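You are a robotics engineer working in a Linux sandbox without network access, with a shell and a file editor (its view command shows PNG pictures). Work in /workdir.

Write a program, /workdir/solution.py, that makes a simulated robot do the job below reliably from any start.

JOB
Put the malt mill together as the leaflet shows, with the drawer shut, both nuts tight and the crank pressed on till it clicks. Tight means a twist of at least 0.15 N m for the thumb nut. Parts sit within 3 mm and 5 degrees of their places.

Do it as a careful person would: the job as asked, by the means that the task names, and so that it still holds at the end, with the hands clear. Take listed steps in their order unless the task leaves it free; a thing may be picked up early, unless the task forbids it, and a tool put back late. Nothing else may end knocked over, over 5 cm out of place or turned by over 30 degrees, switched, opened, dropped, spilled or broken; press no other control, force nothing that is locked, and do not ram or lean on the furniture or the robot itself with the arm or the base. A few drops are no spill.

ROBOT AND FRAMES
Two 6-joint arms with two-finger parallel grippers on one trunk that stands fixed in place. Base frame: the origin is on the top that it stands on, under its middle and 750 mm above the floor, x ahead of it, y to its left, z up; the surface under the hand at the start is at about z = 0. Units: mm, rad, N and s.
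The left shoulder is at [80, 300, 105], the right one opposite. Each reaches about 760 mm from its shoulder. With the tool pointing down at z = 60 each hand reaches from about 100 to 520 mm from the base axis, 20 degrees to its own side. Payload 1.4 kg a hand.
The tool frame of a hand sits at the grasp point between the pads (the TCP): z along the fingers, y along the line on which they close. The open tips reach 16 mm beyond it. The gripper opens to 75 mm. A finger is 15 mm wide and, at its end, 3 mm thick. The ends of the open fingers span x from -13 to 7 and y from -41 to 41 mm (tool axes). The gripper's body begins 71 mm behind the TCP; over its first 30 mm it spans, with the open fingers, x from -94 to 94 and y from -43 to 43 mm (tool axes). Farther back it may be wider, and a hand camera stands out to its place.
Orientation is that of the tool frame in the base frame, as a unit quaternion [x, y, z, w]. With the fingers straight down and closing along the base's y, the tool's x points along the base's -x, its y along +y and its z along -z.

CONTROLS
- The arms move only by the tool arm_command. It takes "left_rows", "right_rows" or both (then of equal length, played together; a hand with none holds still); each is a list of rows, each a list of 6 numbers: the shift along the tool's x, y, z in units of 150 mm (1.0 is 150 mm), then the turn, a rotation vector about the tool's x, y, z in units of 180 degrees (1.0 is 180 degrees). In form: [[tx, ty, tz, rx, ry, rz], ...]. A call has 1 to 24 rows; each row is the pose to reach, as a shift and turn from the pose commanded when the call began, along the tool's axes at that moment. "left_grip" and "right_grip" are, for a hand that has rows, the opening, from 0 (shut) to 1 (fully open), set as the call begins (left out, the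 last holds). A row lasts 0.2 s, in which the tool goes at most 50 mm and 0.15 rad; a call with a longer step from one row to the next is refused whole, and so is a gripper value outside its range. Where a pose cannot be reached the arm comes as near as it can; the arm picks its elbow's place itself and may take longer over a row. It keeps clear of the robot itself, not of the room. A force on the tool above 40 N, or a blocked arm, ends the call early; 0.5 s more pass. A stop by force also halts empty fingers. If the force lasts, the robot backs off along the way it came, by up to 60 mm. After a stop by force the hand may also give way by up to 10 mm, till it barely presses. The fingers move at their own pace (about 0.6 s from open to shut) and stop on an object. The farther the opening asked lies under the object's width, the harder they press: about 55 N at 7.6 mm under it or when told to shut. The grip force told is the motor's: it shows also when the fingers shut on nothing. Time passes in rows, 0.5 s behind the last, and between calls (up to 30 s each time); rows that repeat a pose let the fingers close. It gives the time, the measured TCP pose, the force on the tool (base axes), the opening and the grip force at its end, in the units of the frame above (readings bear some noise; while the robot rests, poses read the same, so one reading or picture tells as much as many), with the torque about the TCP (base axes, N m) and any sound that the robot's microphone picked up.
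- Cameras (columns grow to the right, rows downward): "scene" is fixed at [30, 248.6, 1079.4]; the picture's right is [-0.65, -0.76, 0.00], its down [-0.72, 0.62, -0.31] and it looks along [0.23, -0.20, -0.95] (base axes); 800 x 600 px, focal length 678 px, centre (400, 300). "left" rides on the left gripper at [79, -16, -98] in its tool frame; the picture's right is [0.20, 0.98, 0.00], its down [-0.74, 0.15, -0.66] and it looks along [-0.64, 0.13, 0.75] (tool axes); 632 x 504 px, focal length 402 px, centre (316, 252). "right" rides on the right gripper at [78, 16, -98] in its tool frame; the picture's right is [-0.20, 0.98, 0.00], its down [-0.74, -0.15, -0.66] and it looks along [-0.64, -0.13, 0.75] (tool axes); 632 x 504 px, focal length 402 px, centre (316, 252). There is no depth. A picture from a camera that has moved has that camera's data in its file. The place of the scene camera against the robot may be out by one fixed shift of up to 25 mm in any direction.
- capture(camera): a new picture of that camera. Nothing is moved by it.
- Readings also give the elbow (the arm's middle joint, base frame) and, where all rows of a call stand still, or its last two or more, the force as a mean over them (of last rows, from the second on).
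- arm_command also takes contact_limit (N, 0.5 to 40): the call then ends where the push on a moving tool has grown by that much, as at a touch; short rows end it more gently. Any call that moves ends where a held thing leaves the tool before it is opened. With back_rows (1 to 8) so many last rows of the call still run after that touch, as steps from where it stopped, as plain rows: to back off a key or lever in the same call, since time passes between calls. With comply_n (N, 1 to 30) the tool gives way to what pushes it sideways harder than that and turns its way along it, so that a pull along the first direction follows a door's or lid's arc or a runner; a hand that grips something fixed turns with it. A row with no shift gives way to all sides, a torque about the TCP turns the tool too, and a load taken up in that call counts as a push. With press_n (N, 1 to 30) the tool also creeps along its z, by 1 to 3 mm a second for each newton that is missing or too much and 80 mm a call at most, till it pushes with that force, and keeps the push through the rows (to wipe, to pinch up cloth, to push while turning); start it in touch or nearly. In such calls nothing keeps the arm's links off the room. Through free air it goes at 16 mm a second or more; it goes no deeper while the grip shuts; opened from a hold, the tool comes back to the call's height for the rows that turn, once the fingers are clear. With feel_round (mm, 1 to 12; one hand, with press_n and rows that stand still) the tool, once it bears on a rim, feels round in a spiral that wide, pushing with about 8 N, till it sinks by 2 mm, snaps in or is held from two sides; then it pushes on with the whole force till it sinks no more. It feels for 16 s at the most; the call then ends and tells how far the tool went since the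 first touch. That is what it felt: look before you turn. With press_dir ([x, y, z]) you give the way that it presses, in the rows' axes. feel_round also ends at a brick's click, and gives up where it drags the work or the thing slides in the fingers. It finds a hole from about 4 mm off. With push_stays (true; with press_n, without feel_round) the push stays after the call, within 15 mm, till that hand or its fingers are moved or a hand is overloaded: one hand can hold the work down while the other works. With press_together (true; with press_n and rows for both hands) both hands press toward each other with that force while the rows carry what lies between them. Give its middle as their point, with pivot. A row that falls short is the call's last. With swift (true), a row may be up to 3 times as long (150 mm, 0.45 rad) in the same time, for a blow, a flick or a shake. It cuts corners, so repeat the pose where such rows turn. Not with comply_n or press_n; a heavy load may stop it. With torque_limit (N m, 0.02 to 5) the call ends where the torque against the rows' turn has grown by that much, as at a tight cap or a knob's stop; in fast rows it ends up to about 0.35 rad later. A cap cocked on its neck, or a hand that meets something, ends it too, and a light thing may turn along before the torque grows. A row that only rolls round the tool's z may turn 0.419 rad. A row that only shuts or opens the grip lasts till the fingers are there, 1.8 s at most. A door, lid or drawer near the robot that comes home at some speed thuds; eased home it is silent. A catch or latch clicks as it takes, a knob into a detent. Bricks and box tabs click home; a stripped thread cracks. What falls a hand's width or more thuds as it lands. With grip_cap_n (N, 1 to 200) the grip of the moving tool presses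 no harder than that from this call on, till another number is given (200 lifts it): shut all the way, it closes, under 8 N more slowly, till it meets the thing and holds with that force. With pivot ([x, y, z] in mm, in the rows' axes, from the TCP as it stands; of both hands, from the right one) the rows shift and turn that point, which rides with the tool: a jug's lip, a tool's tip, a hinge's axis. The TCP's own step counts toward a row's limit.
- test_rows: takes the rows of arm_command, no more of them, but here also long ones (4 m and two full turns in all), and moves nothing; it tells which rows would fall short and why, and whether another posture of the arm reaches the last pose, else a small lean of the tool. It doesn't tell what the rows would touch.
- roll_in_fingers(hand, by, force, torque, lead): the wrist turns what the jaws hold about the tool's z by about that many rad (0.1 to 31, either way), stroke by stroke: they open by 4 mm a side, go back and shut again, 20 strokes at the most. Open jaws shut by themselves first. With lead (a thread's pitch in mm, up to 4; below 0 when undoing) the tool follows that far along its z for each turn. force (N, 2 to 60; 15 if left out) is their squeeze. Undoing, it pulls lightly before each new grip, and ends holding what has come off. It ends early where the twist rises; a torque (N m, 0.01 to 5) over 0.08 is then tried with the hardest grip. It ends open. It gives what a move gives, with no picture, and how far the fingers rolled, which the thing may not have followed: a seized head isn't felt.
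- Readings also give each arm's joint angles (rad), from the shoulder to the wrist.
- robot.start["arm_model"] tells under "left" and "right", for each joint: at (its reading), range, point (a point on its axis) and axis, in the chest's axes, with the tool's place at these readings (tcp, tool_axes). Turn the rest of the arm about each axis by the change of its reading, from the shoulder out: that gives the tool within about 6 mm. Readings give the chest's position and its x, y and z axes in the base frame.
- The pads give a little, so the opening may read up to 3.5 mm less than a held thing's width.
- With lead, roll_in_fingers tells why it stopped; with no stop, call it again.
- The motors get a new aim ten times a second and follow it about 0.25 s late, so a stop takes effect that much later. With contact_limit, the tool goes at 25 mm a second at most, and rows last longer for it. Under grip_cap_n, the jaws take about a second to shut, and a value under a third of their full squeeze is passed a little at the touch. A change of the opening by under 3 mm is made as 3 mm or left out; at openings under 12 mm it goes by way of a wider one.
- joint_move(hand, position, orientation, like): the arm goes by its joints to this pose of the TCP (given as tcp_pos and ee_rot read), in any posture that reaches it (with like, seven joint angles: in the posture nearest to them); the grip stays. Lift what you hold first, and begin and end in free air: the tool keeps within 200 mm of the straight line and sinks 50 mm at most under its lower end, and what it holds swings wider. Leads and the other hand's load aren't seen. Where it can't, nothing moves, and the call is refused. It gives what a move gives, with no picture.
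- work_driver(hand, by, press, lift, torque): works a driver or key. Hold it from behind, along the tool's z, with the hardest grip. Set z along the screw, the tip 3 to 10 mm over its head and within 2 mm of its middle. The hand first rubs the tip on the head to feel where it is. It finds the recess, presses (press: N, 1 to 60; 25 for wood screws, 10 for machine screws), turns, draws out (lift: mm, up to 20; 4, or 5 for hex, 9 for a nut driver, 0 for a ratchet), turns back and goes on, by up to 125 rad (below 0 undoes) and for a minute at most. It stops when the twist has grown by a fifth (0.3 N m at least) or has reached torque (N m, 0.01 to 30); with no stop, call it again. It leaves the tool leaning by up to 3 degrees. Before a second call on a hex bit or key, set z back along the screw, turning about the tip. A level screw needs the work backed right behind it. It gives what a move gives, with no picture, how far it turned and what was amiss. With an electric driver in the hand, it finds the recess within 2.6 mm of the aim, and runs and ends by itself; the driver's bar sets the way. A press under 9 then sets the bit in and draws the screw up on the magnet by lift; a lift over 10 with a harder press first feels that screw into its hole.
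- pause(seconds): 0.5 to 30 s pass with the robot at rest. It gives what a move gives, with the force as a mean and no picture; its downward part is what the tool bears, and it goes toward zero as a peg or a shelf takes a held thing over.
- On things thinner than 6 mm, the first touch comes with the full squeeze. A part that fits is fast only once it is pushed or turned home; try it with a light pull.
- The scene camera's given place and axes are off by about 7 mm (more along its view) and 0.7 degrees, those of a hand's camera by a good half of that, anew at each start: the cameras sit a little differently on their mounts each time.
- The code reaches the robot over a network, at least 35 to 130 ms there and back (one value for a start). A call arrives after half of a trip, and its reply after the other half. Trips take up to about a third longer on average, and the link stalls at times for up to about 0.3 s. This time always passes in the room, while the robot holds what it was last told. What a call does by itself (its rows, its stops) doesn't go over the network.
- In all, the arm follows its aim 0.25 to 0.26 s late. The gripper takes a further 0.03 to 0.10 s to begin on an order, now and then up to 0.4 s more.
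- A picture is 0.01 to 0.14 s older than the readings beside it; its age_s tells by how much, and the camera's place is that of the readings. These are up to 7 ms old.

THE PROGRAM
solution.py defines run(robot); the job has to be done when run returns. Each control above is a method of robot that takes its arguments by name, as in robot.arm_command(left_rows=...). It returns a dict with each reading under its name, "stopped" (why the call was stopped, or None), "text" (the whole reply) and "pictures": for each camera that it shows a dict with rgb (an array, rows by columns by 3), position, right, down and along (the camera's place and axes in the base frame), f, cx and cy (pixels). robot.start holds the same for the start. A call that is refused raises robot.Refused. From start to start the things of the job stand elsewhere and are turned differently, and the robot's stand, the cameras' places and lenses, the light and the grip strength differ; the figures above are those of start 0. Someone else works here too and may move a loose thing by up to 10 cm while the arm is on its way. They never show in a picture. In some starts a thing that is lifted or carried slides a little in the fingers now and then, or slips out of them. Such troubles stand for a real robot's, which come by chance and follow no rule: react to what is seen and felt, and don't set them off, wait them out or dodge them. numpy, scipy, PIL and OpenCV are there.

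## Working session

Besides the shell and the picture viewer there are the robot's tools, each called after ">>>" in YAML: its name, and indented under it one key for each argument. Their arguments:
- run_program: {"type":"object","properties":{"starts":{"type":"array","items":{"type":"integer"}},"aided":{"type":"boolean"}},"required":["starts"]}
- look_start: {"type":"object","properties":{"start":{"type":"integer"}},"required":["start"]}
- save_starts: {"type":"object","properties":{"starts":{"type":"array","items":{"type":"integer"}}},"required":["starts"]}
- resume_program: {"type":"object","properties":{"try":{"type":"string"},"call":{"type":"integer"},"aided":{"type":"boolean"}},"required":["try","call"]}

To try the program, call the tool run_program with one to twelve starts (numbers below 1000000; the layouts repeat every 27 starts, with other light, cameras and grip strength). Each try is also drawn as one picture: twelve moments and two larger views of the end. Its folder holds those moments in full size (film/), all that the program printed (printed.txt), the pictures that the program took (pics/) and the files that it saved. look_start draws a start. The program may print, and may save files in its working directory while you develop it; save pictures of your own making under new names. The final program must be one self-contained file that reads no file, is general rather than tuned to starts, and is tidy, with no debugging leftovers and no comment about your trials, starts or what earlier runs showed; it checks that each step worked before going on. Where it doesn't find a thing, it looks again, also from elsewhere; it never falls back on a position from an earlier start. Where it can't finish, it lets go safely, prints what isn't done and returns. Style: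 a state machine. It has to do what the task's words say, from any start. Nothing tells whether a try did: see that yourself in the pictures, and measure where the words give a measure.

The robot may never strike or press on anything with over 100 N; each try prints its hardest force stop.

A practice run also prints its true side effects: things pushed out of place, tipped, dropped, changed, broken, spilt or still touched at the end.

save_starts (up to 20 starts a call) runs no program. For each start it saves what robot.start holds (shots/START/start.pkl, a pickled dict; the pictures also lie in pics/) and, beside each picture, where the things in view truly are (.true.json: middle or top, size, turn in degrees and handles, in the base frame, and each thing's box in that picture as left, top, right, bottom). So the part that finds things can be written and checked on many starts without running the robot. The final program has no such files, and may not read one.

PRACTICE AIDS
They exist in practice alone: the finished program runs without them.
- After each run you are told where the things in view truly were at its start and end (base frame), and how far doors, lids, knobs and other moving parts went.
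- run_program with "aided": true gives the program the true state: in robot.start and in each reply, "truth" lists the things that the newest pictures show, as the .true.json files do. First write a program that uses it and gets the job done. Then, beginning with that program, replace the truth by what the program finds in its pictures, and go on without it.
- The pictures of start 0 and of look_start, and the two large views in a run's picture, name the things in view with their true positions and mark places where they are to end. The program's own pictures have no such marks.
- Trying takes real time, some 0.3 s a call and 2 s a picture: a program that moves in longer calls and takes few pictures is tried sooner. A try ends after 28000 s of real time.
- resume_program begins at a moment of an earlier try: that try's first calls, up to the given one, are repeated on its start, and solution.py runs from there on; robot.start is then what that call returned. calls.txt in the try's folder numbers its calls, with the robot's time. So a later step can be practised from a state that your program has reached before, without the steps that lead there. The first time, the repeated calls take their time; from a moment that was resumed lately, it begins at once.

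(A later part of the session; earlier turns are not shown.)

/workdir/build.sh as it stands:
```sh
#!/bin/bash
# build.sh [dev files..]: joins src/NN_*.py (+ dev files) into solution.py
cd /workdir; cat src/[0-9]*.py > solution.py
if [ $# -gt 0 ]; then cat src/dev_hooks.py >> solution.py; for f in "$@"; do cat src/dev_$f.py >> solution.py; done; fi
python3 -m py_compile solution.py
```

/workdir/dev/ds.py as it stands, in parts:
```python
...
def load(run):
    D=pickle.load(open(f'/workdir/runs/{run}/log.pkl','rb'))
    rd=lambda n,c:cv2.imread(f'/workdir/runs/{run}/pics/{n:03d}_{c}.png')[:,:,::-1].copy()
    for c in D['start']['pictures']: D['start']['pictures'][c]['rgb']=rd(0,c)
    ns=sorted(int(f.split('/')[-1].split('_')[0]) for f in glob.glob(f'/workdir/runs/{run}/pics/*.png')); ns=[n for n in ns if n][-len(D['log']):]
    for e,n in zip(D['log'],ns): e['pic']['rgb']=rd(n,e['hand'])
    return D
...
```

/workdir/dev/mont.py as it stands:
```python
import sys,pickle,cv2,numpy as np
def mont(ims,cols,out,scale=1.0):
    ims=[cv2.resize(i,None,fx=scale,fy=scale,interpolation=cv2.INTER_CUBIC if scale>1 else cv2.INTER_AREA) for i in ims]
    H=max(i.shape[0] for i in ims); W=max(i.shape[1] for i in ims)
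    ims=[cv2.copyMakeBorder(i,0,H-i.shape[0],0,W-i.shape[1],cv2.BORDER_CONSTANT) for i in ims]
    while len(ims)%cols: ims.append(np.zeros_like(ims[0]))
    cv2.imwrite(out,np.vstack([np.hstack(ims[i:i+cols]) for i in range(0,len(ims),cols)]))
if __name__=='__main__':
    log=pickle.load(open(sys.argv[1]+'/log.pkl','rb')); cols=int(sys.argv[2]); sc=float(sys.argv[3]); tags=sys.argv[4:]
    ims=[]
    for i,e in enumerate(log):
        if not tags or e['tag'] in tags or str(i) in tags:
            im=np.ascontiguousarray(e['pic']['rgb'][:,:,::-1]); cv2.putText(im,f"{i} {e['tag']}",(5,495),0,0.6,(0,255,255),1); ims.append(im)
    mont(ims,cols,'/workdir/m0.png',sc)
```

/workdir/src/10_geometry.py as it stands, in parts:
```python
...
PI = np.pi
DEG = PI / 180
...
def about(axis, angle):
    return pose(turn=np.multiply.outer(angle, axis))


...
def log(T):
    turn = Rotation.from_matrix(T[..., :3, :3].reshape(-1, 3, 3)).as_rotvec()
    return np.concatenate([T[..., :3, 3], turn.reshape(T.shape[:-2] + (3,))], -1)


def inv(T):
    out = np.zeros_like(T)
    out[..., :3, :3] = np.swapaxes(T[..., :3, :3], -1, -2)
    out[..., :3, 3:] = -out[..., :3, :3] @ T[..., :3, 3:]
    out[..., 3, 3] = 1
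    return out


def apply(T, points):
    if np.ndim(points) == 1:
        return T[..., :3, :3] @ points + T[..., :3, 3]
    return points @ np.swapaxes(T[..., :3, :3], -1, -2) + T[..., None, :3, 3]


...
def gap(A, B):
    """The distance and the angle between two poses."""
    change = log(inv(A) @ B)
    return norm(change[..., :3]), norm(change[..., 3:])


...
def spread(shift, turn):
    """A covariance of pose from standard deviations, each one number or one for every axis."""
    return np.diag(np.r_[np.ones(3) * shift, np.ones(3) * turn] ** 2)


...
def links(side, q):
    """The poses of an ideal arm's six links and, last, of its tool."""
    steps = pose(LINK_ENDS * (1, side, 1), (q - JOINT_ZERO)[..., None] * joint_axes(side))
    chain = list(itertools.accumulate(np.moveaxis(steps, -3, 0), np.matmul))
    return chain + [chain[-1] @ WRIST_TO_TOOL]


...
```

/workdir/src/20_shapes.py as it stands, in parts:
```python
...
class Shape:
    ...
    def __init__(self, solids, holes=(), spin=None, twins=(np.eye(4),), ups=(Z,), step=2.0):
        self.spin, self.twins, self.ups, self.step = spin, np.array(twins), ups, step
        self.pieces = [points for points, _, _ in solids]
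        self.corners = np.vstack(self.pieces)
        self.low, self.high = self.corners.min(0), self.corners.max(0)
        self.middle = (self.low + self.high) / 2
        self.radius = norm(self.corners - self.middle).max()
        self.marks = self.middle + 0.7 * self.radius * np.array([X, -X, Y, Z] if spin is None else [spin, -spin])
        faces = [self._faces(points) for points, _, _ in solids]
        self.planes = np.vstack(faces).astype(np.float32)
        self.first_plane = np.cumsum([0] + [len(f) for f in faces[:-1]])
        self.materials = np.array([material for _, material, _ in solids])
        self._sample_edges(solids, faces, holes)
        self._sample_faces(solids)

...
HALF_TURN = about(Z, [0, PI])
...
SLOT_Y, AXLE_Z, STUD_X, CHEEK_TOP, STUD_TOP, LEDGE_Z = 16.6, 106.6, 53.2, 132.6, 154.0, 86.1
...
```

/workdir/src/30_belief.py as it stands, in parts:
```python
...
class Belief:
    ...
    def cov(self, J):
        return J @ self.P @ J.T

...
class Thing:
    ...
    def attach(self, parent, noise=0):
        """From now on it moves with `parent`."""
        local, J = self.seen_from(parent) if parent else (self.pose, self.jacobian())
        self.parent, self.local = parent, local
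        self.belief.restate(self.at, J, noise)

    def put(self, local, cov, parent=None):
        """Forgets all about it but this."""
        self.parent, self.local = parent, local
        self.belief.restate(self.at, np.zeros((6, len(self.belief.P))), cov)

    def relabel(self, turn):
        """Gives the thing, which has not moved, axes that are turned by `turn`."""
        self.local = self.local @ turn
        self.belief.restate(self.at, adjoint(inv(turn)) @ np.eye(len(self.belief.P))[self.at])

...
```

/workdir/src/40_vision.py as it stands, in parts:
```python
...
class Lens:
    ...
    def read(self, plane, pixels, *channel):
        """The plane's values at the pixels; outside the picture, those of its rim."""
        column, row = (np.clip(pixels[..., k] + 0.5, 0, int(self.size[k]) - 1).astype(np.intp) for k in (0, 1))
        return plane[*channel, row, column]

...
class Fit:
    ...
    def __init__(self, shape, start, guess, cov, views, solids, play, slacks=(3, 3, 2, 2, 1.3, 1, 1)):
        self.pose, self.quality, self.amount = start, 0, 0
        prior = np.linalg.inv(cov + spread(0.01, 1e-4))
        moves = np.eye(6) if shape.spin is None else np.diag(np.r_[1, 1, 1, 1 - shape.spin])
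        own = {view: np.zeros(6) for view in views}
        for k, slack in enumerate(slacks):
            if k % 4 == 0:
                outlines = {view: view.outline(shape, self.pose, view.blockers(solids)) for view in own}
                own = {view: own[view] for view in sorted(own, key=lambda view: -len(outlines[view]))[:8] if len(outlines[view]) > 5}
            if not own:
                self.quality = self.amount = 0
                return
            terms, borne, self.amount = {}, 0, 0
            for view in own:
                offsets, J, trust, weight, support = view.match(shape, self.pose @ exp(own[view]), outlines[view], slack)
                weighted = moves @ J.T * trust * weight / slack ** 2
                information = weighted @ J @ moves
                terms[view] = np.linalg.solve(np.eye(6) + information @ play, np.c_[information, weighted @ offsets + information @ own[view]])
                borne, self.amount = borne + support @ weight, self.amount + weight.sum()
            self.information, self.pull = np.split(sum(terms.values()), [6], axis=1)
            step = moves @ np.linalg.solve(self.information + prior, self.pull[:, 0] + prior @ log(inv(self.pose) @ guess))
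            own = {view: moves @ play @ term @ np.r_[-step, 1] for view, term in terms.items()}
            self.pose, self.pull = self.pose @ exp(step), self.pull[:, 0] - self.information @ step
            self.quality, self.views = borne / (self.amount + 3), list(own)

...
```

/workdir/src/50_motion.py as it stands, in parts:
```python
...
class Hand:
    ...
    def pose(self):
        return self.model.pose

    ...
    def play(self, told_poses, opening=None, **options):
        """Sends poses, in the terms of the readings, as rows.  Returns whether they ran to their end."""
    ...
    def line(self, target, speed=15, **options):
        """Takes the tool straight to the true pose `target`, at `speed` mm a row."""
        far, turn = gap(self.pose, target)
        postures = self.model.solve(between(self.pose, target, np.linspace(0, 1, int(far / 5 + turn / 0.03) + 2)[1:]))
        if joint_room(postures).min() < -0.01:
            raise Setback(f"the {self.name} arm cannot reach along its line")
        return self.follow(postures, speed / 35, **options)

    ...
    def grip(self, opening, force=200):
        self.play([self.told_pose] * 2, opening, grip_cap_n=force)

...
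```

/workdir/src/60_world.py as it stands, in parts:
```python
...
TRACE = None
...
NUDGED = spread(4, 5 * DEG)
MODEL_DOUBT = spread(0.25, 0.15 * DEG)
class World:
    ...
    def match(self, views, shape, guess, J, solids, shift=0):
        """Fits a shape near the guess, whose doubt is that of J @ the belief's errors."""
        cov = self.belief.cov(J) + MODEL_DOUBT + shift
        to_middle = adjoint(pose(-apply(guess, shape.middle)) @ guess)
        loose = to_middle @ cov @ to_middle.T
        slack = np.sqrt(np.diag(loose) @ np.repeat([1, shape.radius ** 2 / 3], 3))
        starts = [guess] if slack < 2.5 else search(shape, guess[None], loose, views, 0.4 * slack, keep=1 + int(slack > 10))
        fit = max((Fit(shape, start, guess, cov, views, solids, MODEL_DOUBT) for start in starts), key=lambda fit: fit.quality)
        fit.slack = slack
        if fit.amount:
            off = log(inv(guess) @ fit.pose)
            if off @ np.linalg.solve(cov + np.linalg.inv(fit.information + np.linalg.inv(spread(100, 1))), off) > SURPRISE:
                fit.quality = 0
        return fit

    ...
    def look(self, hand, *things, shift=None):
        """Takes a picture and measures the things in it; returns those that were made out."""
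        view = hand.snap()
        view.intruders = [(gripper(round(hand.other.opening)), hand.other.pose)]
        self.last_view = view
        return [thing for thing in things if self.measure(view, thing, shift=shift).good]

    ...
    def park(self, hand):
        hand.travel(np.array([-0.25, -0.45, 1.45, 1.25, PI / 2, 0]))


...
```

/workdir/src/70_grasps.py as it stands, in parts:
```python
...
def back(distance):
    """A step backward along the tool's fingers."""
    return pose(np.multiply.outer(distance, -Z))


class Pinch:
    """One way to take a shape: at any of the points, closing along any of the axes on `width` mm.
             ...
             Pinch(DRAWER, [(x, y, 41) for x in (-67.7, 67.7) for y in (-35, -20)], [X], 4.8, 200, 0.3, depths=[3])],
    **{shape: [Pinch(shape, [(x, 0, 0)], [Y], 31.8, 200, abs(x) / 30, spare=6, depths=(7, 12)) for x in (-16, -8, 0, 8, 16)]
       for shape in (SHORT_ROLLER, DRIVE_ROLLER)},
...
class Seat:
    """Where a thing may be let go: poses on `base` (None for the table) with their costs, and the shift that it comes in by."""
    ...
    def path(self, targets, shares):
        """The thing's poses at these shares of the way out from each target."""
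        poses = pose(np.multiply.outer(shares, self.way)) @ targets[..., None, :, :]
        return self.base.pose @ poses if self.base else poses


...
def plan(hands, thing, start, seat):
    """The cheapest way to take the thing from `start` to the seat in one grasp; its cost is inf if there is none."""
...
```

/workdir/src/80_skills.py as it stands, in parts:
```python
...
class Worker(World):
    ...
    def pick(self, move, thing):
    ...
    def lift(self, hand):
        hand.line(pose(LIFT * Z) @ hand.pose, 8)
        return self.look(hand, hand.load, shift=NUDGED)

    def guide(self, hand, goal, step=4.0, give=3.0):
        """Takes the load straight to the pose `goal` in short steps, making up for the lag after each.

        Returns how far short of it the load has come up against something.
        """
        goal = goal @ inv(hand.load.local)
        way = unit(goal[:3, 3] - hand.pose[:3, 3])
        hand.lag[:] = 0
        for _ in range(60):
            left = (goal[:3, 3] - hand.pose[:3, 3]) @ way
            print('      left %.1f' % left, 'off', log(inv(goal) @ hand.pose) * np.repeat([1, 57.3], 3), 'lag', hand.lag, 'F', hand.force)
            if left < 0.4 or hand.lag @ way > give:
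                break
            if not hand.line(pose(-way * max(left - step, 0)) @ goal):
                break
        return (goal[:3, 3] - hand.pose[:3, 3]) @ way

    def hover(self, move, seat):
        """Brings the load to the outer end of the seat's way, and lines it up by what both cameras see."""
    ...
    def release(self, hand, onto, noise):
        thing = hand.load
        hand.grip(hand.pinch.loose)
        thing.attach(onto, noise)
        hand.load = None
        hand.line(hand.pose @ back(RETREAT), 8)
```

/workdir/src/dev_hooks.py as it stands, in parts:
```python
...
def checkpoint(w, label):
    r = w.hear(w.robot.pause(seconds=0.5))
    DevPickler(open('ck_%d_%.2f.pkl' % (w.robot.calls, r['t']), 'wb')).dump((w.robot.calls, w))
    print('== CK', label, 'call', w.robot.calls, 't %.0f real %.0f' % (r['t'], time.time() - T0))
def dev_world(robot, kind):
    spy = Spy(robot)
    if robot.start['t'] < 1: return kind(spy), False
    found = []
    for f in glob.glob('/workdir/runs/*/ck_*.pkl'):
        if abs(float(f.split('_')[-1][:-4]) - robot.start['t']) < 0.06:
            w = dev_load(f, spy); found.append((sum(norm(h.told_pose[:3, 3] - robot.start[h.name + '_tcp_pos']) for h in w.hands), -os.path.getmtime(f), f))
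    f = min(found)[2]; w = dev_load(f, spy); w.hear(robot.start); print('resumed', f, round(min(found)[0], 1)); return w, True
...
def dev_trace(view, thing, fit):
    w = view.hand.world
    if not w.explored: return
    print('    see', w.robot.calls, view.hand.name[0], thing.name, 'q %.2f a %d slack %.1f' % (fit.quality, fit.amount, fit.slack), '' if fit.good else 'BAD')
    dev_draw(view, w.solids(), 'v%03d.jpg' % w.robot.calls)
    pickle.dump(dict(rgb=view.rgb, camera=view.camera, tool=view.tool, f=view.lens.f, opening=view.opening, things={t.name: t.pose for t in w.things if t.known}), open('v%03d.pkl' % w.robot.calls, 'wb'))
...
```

>>> run_program:
  starts: [0]
  aided: true

```text
start 0: the program ran to its end; ended at 180 s after 91 calls; force stops 0; side effects: none; picture: runs/011_start0/film.png
truly, at the start (base frame, mm): malt mill frame middle [344.0, 25.0, 77.0], turned 21.0 degrees; short roller middle [265.0, -267.0, 30.0], turned -90.0 degrees; drive roller middle [288.0, -332.0, 30.0], turned -90.0 degrees; bearing cap middle [440.0, -200.0, 28.0], turned -90.0 degrees; bearing cap middle [440.0, -255.0, 28.0], turned -90.0 degrees; mill hopper middle [404.0, 217.0, 80.0], turned -94.0 degrees; hopper lid middle [450.0, 407.0, 36.0], turned -103.0 degrees; grist drawer middle [244.0, 274.0, 36.0], turned -94.0 degrees; thumb nut middle [395.0, -145.0, 9.0], turned 5.0 degrees; thumb nut middle [333.0, -191.0, 16.0], turned -26.0 degrees; mill crank middle [442.0, -344.0, 19.0], turned 0.0 degrees; roller board middle [350.0, -275.0, 20.0], turned -90.0 degrees; hopper board middle [329.0, 298.0, 9.0], turned -94.0 degrees; malt mill leaflet middle [639.0, 73.0, 133.0], turned -94.0 degrees
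truly, at the end (base frame, mm): malt mill frame middle [344.0, 25.0, 77.0], turned 21.0 degrees; short roller middle [265.0, -267.0, 30.0], turned -90.0 degrees; drive roller middle [373.0, 17.0, 108.0], turned -69.0 degrees; bearing cap middle [440.0, -200.0, 28.0], turned -90.0 degrees; bearing cap middle [440.0, -255.0, 28.0], turned -90.0 degrees; mill hopper middle [404.0, 217.0, 80.0], turned -94.0 degrees; hopper lid middle [450.0, 407.0, 36.0], turned -103.0 degrees; grist drawer middle [244.0, 274.0, 36.0], turned -94.0 degrees; thumb nut middle [333.0, -191.0, 16.0], turned -26.0 degrees; mill crank middle [441.0, -344.0, 19.0], turned 0.0 degrees; hopper board middle [329.0, 298.0, 9.0], turned -94.0 degrees; malt mill leaflet middle [639.0, 73.0, 133.0], turned -94.0 degrees; roller board middle [350.0, -275.0, 20.0], turned -90.0 degrees
[]
== CK survey call 55 t 136 real 140
drive roller 1.229439813624575 right [-3.6  0.   6.1  0.   2.7  0. ] [  0.  -16.6 106.6]
    see 57 r drive roller q 0.47 a 239 slack 4.0 
    see 59 r drive roller q 0.48 a 243 slack 1.5 
   gripped drive roller 31.3 31.8
[ 1.1 -0.   0.3]
    see 65 r drive roller q 0.35 a 218 slack 4.0 
[-1.1  0.5 -8. ]
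    see 67 r frame q 0.54 a 252 slack 2.0 
    see 67 r drive roller q 0.44 a 215 slack 10.6 
    see 70 l frame q 0.55 a 351 slack 2.0 
    see 70 l drive roller q 0.34 a 181 slack 4.9 
    see 71 r frame q 0.51 a 247 slack 0.9 
    see 71 r drive roller q 0.43 a 208 slack 4.7 
== CK hover call 76 t 164 real 175
      left 36.1 off [-14.1   0.9 -33.2  -0.2  -0.1  -0.4] lag [0. 0. 0.] F [ 2.1  2.1 -4.4]
      left 32.4 off [-11.7   0.1 -30.2  -0.    0.2  -0.1] lag [ 0.7  1.  -0.4] F [ 2.2  2.9 -4.1]
      left 29.3 off [-11.6   0.2 -27.   -0.1  -0.1   0.1] lag [ 0.3  1.3 -1.3] F [ 0.1  1.5 -4.2]
      left 25.3 off [-10.2   1.1 -23.1  -0.1   0.1  -0.2] lag [ 0.   0.8 -1.3] F [ 1.2  1.5 -4.1]
      left 20.8 off [ -8.1   0.2 -19.2   0.2   0.1  -0.1] lag [-0.1  1.  -0.9] F [ 0.2  1.  -4.6]
      left 16.8 off [ -6.6   0.2 -15.4   0.3   0.1  -0.1] lag [-0.3  1.2 -0.9] F [ 2.9  1.1 -3.3]
      left 11.3 off [ -4.3   0.4 -10.4   0.2  -0.    0. ] lag [-0.3  1.1  0.5] F [ 3.3  3.5 -5.1]
      left 7.9 off [-3.5 -0.3 -7.1  0.1 -0.   0.2] lag [-0.9  1.3 -0.1] F [ 2.2  1.6 -4.8]
      left 4.8 off [-1.1  1.  -4.8 -0.1 -0.2  0. ] lag [ 0.1  0.8 -1.1] F [-0.8 -0.4 -6.8]
      left 1.7 off [-0.3 -0.4 -1.7 -0.2  0.1  0.3] lag [ 0.3  1.2 -1.9] F [-1.7 -0.4 -7.1]
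      left 0.7 off [-0.   0.6 -0.8 -0.4 -0.1  0.1] lag [ 0.7  0.7 -2.6] F [ 0.  -0.1 -4.1]
      left 0.1 off [-1.  -0.1  0.2 -0.  -0.   0.1] lag [-0.3  0.4 -2.8] F [-3.3 -2.2 -5.7]
short by 0.14432141938839915
    see 90 r frame q 0.45 a 280 slack 1.4 
    see 90 r drive roller q 0.28 a 76 slack 5.4 BAD
[ 5.9  1.   3.4  0.  -0.  -0. ]
== CK drive roller call 91 t 180 real 192
```

```bash
cd /workdir; cat > dev/vs.py <<'E'
import sys,cv2,numpy as np
sys.path.insert(0,'/workdir/dev')
from mont import mont
import glob
run=glob.glob('/workdir/runs/%03d_start%s'%(int(sys.argv[1].split('_')[0]),(sys.argv[1].split('_')+['*'])[1]))[0]; cols=int(sys.argv[2]); sc=float(sys.argv[3]); ims=[]
for a in sys.argv[4:]:
    n,*c=a.split(','); im=cv2.imread(f'{run}/v{int(n):03d}.jpg')
    if c: x,y,s=map(int,c); im=cv2.resize(im[max(0,y-s):y+s,max(0,x-s):x+s],(800,800),interpolation=cv2.INTER_CUBIC)
    else: im=im[:800]
    cv2.putText(im,n,(5,35),0,1.2,(0,255,255),2); ims.append(im)
mont(ims,cols,'/workdir/m0.png',sc)
E
python3 dev/vs.py 11 3 .42 57 65 67 70 71 90
```

```text
(no output)
```

View /workdir/m0.png

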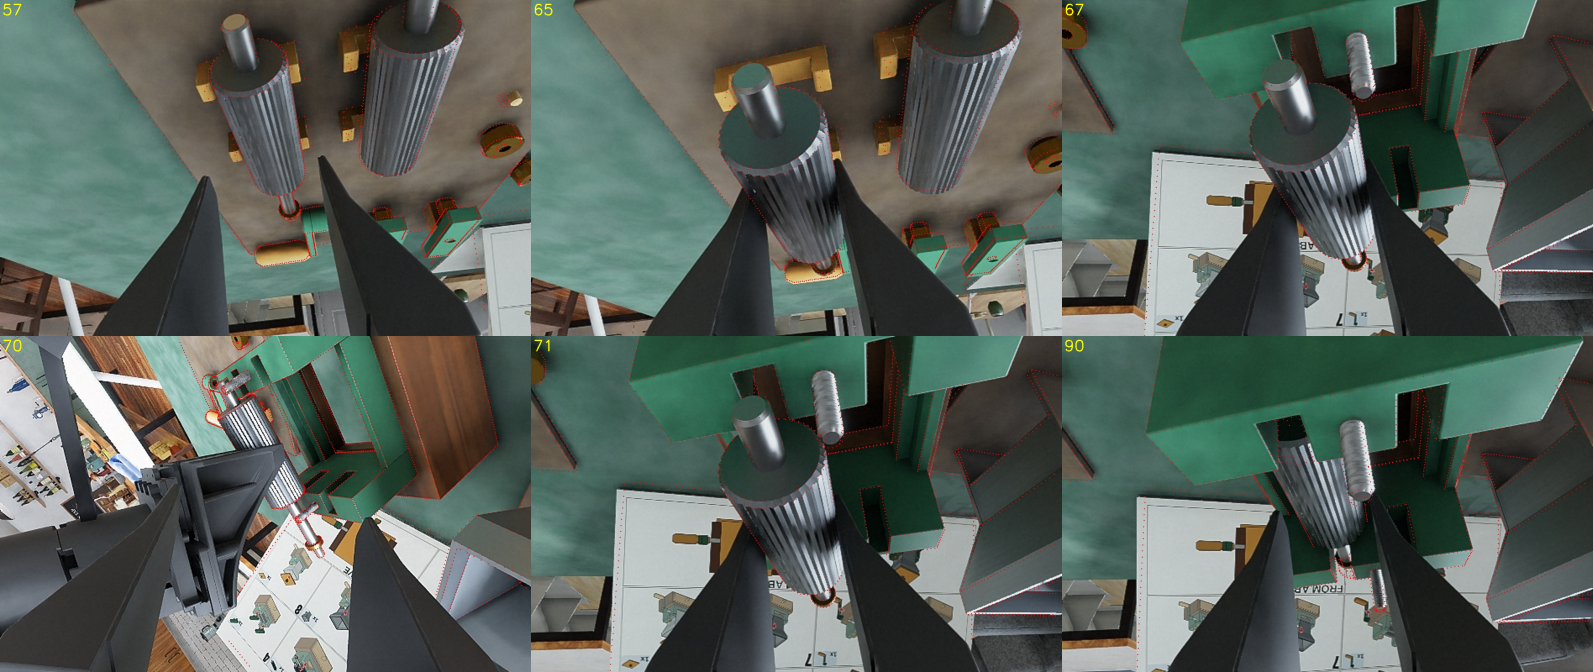

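```bash
cd /workdir; python3 - <<'E'
p='src/80_skills.py'; s=open(p).read()
s=s.replace('''        hand.grip(hand.pinch.loose)
        thing.attach(onto, noise)
        hand.load = None
''','''        thing.attach(onto, noise)
        hand.load = None
        hand.grip(hand.pinch.loose)
''')
s=s.replace("            print('      left %.1f' % left, 'off', log(inv(goal) @ hand.pose) * np.repeat([1, 57.3], 3), 'lag', hand.lag, 'F', hand.force)\n","            if TRACE: print('      left %.1f' % left, 'off', hand.pose[:3, 3] - goal[:3, 3] + left * way, '%.1f' % (gap(goal, hand.pose)[1] / DEG), 'lag', hand.lag, 'F', hand.force.round())\n")
open(p,'w').write(s)
p='src/60_world.py'; s=open(p).read()
s=s.replace("        cov = self.belief.cov(J) + MODEL_DOUBT + shift\n","        cov = shape.moves @ (self.belief.cov(J) + MODEL_DOUBT + shift) @ shape.moves\n")
s=s.replace("        fit.slack = slack\n","        fit.slack, fit.off = slack, log(inv(guess) @ fit.pose)\n")
open(p,'w').write(s)
p='src/40_vision.py'; s=open(p).read()
s=s.replace("        moves = np.eye(6) if shape.spin is None else np.diag(np.r_[1, 1, 1, 1 - shape.spin])\n","        moves = shape.moves\n")
open(p,'w').write(s)
p='src/20_shapes.py'; s=open(p).read()
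s=s.replace("        self.pieces = [","        self.moves = np.eye(6) if spin is None else np.diag(np.r_[1, 1, 1, 1 - spin])\n        self.pieces = [")
open(p,'w').write(s)
p='src/70_grasps.py'; s=open(p).read()
s=s.replace("[Pinch(shape, [(x, 0, 0)], [Y], 31.8, 200, abs(x) / 30, spare=6, depths=(7, 12)) for x in (-16, -8, 0, 8, 16)]","[Pinch(shape, [(x, 0, 0)], apply(about(X, np.arange(-2, 3) * PI / 12), Y), 31.8, 200, abs(x) / 30, spare=6, depths=(7, 11))\n               for x in (-14, 0, 14)]")
open(p,'w').write(s)
p='src/dev_hooks.py'; s=open(p).read()
s=s.replace("fit.slack), '' if fit.good","fit.slack), fit.off * np.repeat([1, 57.3], 3), '' if fit.good")
open(p,'w').write(s)
E
cat > src/dev_a.py <<'E'
def run(robot):
    w, resumed = dev_world(robot, Worker)
    w.rollers[0].put(pose((0, -SLOT_Y, AXLE_Z)), spread(.5, .005), w.frame)
    f = w.frame; up = lambda d: pose(np.multiply.outer(d, Z)); r = np.array([0, 6, 11, 15, 18, 21])
    spins = (HALF_TURN[:, None] @ about(X, np.arange(-2, 3) * PI / 12)).reshape(-1, 4, 4)
    for t, seat, end in [(w.rollers[1], Seat(f, pose((0, SLOT_Y, AXLE_Z)) @ up(r)[:, None] @ spins, (0, 0, 36), np.repeat(r, 10) / 10), pose((0, SLOT_Y, AXLE_Z))),
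                         *[(c, Seat(f, pose((x, 0, CHEEK_TOP)) @ HALF_TURN, (0, 0, 26)), pose((x, 0, CHEEK_TOP))) for c, x in zip(w.caps, (-STUD_X, STUD_X))]]:
        if t.shape.spin is X: t.relabel(about(X, np.arctan2(-t.pose[2, 1], t.pose[2, 2])))
        m = plan(w.hands, t, t.pose, seat); print(t.name, m.cost, m.hand.name, log(m.grasp), m.target[:3, 3])
        w.park(m.hand.other)
        w.pick(m, t); w.lift(m.hand)
        w.hover(m, seat); checkpoint(w, 'hover')
        print('short by', w.guide(m.hand, f.pose @ m.target))
        w.release(m.hand, f, spread(1, .02)); t.local[2, 3] = end[2, 3]; w.look(m.hand, f, t, shift=NUDGED); print(log(inv(end) @ t.local) * np.repeat([1, 57.3], 3))
        checkpoint(w, t.name)
E
./build.sh a; ls runs/011_start0 | head -30; tail -3 runs/011_start0/calls.txt | cut -c1-200
```

```text
calls.txt
ck_55_136.20.pkl
ck_76_164.20.pkl
ck_91_179.60.pkl
film
film.png
pics
printed.txt
solution.py
v057.jpg
v057.pkl
v059.jpg
v059.pkl
v065.jpg
v065.pkl
v067.jpg
v067.pkl
v070.jpg
v070.pkl
v071.jpg
v071.pkl
v090.jpg
v090.pkl
89 177.9 s arm_command
90 178.0 s capture
91 179.6 s pause
```

>>> resume_program:
  try: "011_start0"
  call: 91

```text
start 0: the program crashed; ended at 251 s after 43 calls; force stops 0; side effects: malt right is still touched; malt cap1 is still touched; picture: runs/012_start0/film.png
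truly, at the start (base frame, mm): malt mill frame middle [344.0, 25.0, 77.0], turned 21.0 degrees; short roller middle [265.0, -267.0, 30.0], turned -90.0 degrees; drive roller middle [288.0, -332.0, 30.0], turned -90.0 degrees; bearing cap middle [440.0, -200.0, 28.0], turned -90.0 degrees; bearing cap middle [440.0, -255.0, 28.0], turned -90.0 degrees; mill hopper middle [404.0, 217.0, 80.0], turned -94.0 degrees; hopper lid middle [450.0, 407.0, 36.0], turned -103.0 degrees; grist drawer middle [244.0, 274.0, 36.0], turned -94.0 degrees; thumb nut middle [395.0, -145.0, 9.0], turned 5.0 degrees; thumb nut middle [333.0, -191.0, 16.0], turned -26.0 degrees; mill crank middle [442.0, -344.0, 19.0], turned 0.0 degrees; roller board middle [350.0, -275.0, 20.0], turned -90.0 degrees; hopper board middle [329.0, 298.0, 9.0], turned -94.0 degrees; malt mill leaflet middle [639.0, 73.0, 133.0], turned -94.0 degrees
truly, at the end (base frame, mm): malt mill frame middle [344.0, 25.0, 77.0], turned 21.0 degrees; short roller middle [339.0, 40.0, 114.0], turned -73.0 degrees; drive roller middle [373.0, 17.0, 108.0], turned -69.0 degrees; bearing cap middle [431.0, -201.0, 51.0], turned -90.0 degrees; bearing cap middle [431.0, -256.0, 52.0], turned -90.0 degrees; mill hopper middle [404.0, 217.0, 80.0], turned -94.0 degrees; hopper lid middle [450.0, 407.0, 36.0], turned -103.0 degrees; grist drawer middle [244.0, 274.0, 36.0], turned -94.0 degrees; thumb nut middle [394.0, -146.0, 8.0], turned 0.0 degrees; thumb nut middle [326.0, -192.0, 28.0], turned -27.0 degrees; mill crank middle [433.0, -345.0, 42.0], turned 0.0 degrees; roller board middle [342.0, -276.0, 34.0], turned -90.0 degrees; hopper board middle [329.0, 298.0, 9.0], turned -94.0 degrees; malt mill leaflet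 middle [639.0, 73.0, 133.0], turned -94.0 degrees
   see 95 l short roller q 0.60 a 178 slack 4.1 [-1.1  1.2 -1.1 -0.   0.3  0. ] 
    see 97 l short roller q 0.55 a 199 slack 8.2 [-1.9 -0.8 -0.5  0.   0.  -0.1] 
   gripped short roller 31.6 31.8
    see 103 l short roller q 0.53 a 165 slack 2.6 [1.3 0.8 0.5 0.  0.1 0.1] 
    see 106 l frame q 0.54 a 194 slack 1.9 [-1.4 -1.8  0.8 -0.1  0.3 -0.2] 
    see 106 l short roller q 0.46 a 159 slack 8.1 [ 0.4  0.2  0.1 -0.   2.  -1. ] 
    see 109 r frame q 0.52 a 256 slack 1.9 [-0.7  0.8 -0.7 -0.1  0.3  0.1] 
    see 109 r short roller q 0.41 a 155 slack 1.2 [ 0.5 -0.5 -0.9  0.   0.2 -0. ] 
    see 110 l frame q 0.55 a 205 slack 0.9 [-0.7 -1.1  0.7 -0.1  0.  -0.1] 
    see 110 l short roller q 0.48 a 158 slack 0.6 [ 0.1  0.2  0.1  0.  -0.   0. ] 
== CK hover call 115 t 223 real 174
      left 36.3 off [0. 0. 0.] 0.3 lag [0. 0. 0.] F [-1.  0. -6.]
      left 32.9 off [ 0.8 -1.7  0. ] 0.3 lag [-0.9  1.7 -0.7] F [ 1. -0. -3.]
      left 30.5 off [ 0.7 -0.9  0. ] 0.3 lag [-1.7  2.6 -2.5] F [ 0. -1. -2.]
      left 29.4 off [ 1.  -0.5 -0. ] 0.8 lag [-2.9  3.2 -5.4] F [-4.  5.  4.]
short by 29.449115607945934
    see 121 l frame q 0.61 a 206 slack 1.2 [ 0.8  1.5 -0.9  0.2  0.   0.1] 
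    see 121 l short roller q 0.06 a 85 slack 2.1 [ 0.6 -0.3 -0.1 -0.  -0.3 -0.8] BAD
[  0.9  -1.1   0.4 -15.8  -0.2  -0.3]
== CK short roller call 122 t 230 real 182
cap 1 1.9977036295651494 right [ 0.   7.6 11.6 -1.9  1.9  0.5] [-53.2   0.  132.6]
    see 126 r cap 1 q 0.63 a 154 slack 4.3 [ 1.1 -1.7  0.3 -0.1  0.  -0.2] 
    see 128 r cap 1 q 0.59 a 153 slack 1.1 [-0.1 -0.2  0.2 -0.1 -0.2 -0.1] 
   gripped cap 1 21.8 22
    see 134 r cap 1 q 0.59 a 124 slack 2.8 [-0.7  0.2 -0.2  2.1  0.4 -0.1] 
Traceback (most recent call last):
  File "solution.py", line 1613, in run
    w.hover(m, seat); checkpoint(w, 'hover')
    ~~~~~~~^^^^^^^^^
  File "solution.py", line 1521, in hover
    hand.travel(hand.model.solve(tool(1.25)))
    ~~~~~~~~~~~^^^^^^^^^^^^^^^^^^^^^^^^^^^^^^
  File "solution.py", line 967, in travel
    done = self.follow(self.route(goal), 0.75 if self.load else 1.0, **options)
                       ~~~~~~~~~~^^^^^^
  File "solution.py", line 935, in route
    raise Setback(f"the {self.name} arm finds no free way")
<run_path>.Setback: the right arm finds no free way
```

```bash
cd /workdir; python3 dev/vs.py 12 2 .62 109 110 121 134
```

```text
(no output)
```

View /workdir/m0.png

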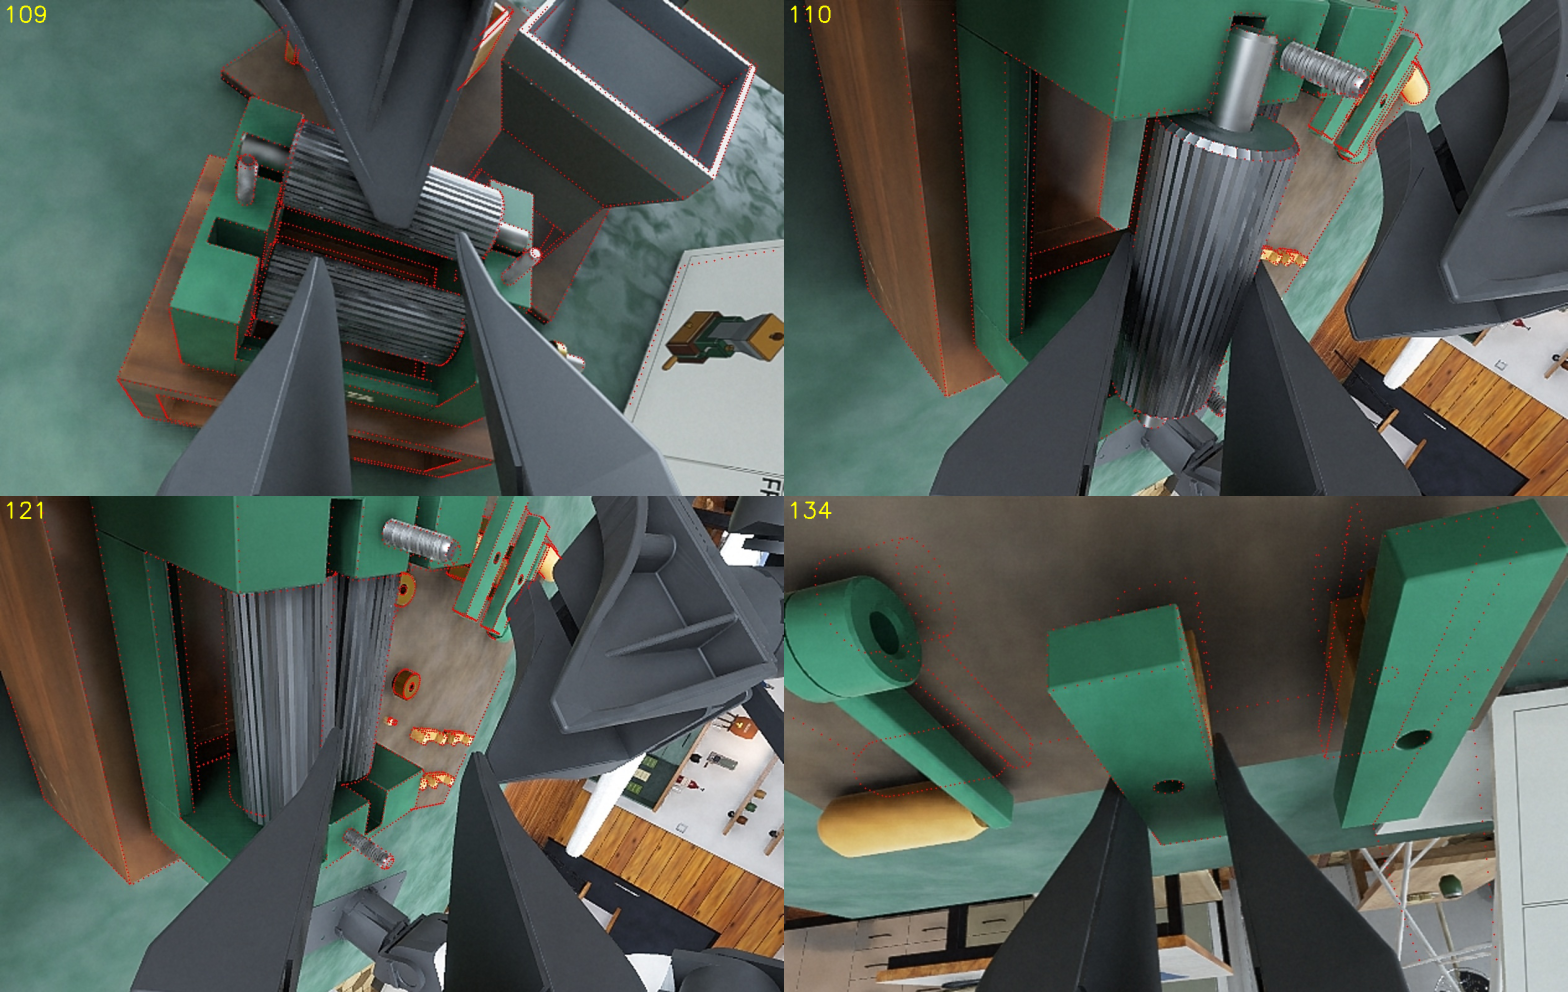

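```bash
cd /workdir; cat > src/dev_b.py <<'E'
def run(robot):
    w, resumed = dev_world(robot, Worker); h = w.hands[1]
    h.line(pose(40 * Z) @ h.pose @ back(30), 8)
    out = []; rng = np.random.default_rng(1); q0 = h.model.q.copy(); D = np.eye(4)
    for k in range(90):
        q = h.model.q.copy(); T = h.told_pose.copy()
        dq = rng.normal(size=6) * DEG * np.array([.3, .3, .4, .6, .6, .8]) * (0.4 if k % 3 else 1.5) - 0.1 * (q - q0)
        if k % 10 == 9: dq *= 0
        goal = links(h.side, q + dq)[-1]
        h.play([goal] * (1 if k < 60 else 3)); D = D @ inv(T) @ goal
        out.append((q, dq, h.model.q.copy(), h.force, h.torque))
    pickle.dump(out, open('steps.pkl', 'wb'))
E
./build.sh b
```

```text
(no output)
```

>>> resume_program:
  try: "011_start0"
  call: 91

```text
start 0: the program ran to its end; ended at 269 s after 91 calls; force stops 0; side effects: none; picture: runs/013_start0/film.png
truly, at the start (base frame, mm): malt mill frame middle [344.0, 25.0, 77.0], turned 21.0 degrees; short roller middle [265.0, -267.0, 30.0], turned -90.0 degrees; drive roller middle [288.0, -332.0, 30.0], turned -90.0 degrees; bearing cap middle [440.0, -200.0, 28.0], turned -90.0 degrees; bearing cap middle [440.0, -255.0, 28.0], turned -90.0 degrees; mill hopper middle [404.0, 217.0, 80.0], turned -94.0 degrees; hopper lid middle [450.0, 407.0, 36.0], turned -103.0 degrees; grist drawer middle [244.0, 274.0, 36.0], turned -94.0 degrees; thumb nut middle [395.0, -145.0, 9.0], turned 5.0 degrees; thumb nut middle [333.0, -191.0, 16.0], turned -26.0 degrees; mill crank middle [442.0, -344.0, 19.0], turned 0.0 degrees; roller board middle [350.0, -275.0, 20.0], turned -90.0 degrees; hopper board middle [329.0, 298.0, 9.0], turned -94.0 degrees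; malt mill leaflet middle [639.0, 73.0, 133.0], turned -94.0 degrees
truly, at the end (base frame, mm): malt mill frame middle [344.0, 25.0, 77.0], turned 21.0 degrees; short roller middle [265.0, -267.0, 30.0], turned -90.0 degrees; drive roller middle [373.0, 17.0, 108.0], turned -69.0 degrees; bearing cap middle [440.0, -200.0, 28.0], turned -90.0 degrees; bearing cap middle [440.0, -255.0, 28.0], turned -90.0 degrees; mill hopper middle [404.0, 217.0, 80.0], turned -94.0 degrees; hopper lid middle [450.0, 407.0, 36.0], turned -103.0 degrees; grist drawer middle [244.0, 274.0, 36.0], turned -94.0 degrees; thumb nut middle [395.0, -145.0, 9.0], turned 5.0 degrees; thumb nut middle [333.0, -191.0, 16.0], turned -26.0 degrees; mill crank middle [441.0, -344.0, 19.0], turned 0.0 degrees; hopper board middle [329.0, 298.0, 9.0], turned -94.0 degrees; malt mill leaflet middle [639.0, 73.0, 133.0], turned -94.0 degrees; roller board middle [350.0, -275.0, 20.0], turned -90.0 degrees
resumed /workdir/runs/011_start0/ck_91_179.60.pkl 0.4
```

```bash
cd /workdir/dev; cat > t3.py <<'E'
import pickle,numpy as np,cv2,glob
from mont import mont
o=pickle.load(open(sorted(glob.glob('../runs/*/steps.pkl'))[-1],'rb')); q,dq,q1=[np.degrees([r[k] for r in o]) for k in range(3)]
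cmd=q[0]+np.cumsum(dq,0); lag=cmd-q1; mv=q1-q; ims=[]
for j in range(6):
    im=np.full((400,400,3),255,np.uint8); cv2.line(im,(200,0),(200,400),(200,200,200)); cv2.line(im,(0,200),(400,200),(200,200,200))
    for k in range(len(q)): cv2.circle(im,(int(200+mv[k,j]*150),int(200-(lag[k,j]-lag[:,j].mean())*300)),3,(0,160,0) if k%10==9 else (255,0,0) if k<60 else (0,0,255),-1)
    ims.append(im); print(j,np.median(lag[mv[:,j]>.1,j]).round(3),np.median(lag[mv[:,j]<-.1,j]).round(3),lag[mv[:,j]>.1,j].std().round(3),lag[mv[:,j]<-.1,j].std().round(3))
mont(ims,3,'../m0.png',1); print(q[0])
E
python3 t3.py
```

```text
0 0.034 -0.013 0.097 0.085
1 -0.224 -0.099 0.224 0.225
2 0.003 0.37 0.4 0.404
3 -0.368 -0.371 0.312 0.358
4 -0.131 -0.394 0.112 0.179
5 0.036 -0.474 0.17 0.256
[ 47.79833063  24.10098442  56.70941744  79.84932423 100.38672672
  28.83287169]
```

View /workdir/m0.png

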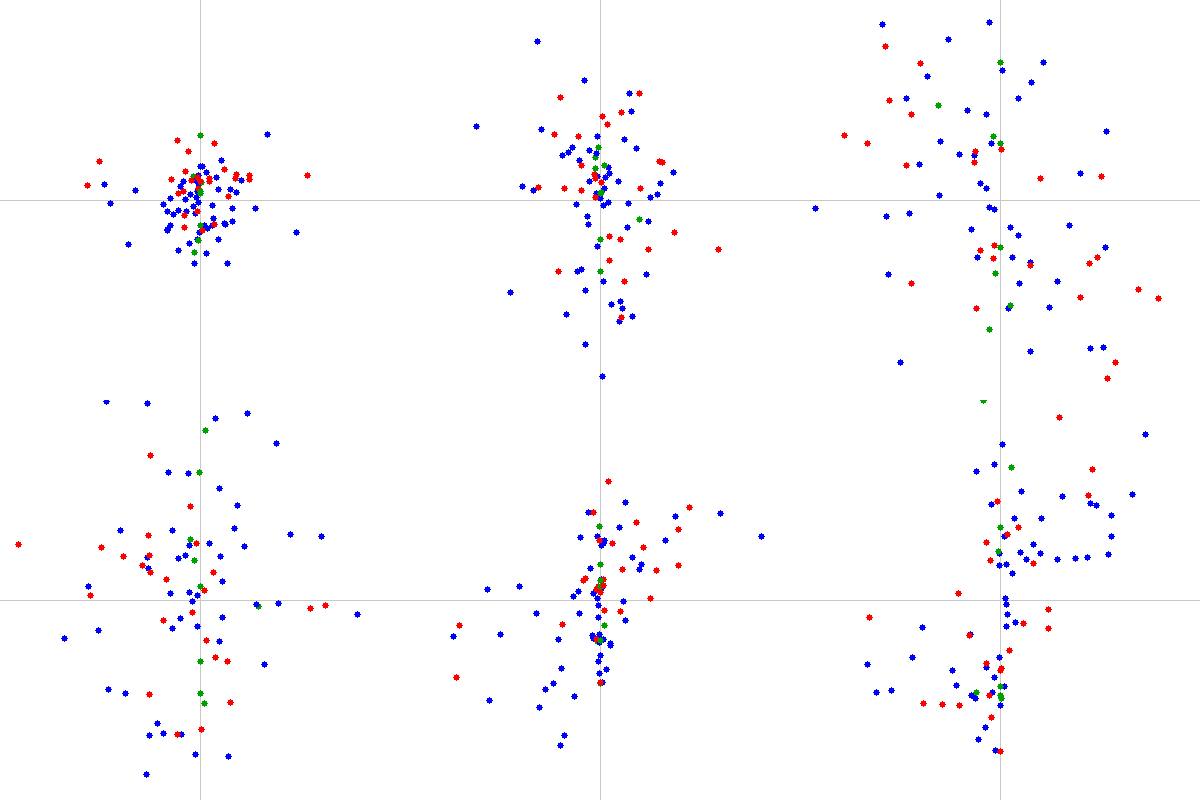

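```bash
cd /workdir/dev; cat >> t3.py <<'E'
ims=[]
for j in range(6):
    im=np.full((260,1400,3),255,np.uint8); m=q1[:,j].mean()
    for arr,c in ((cmd[:,j]-m,(255,0,0)),(q1[:,j]-m,(0,0,255)),(lag[:,j],(0,160,0))):
        cv2.polylines(im,[np.c_[np.arange(90)*15+10,130-arr*55].astype(np.int32)],False,c,1,cv2.LINE_AA)
    im[0]=0; ims.append(im)
mont(ims,1,'../m0.png',.8)
E
python3 t3.py >/dev/null
```

```text
(no output)
```

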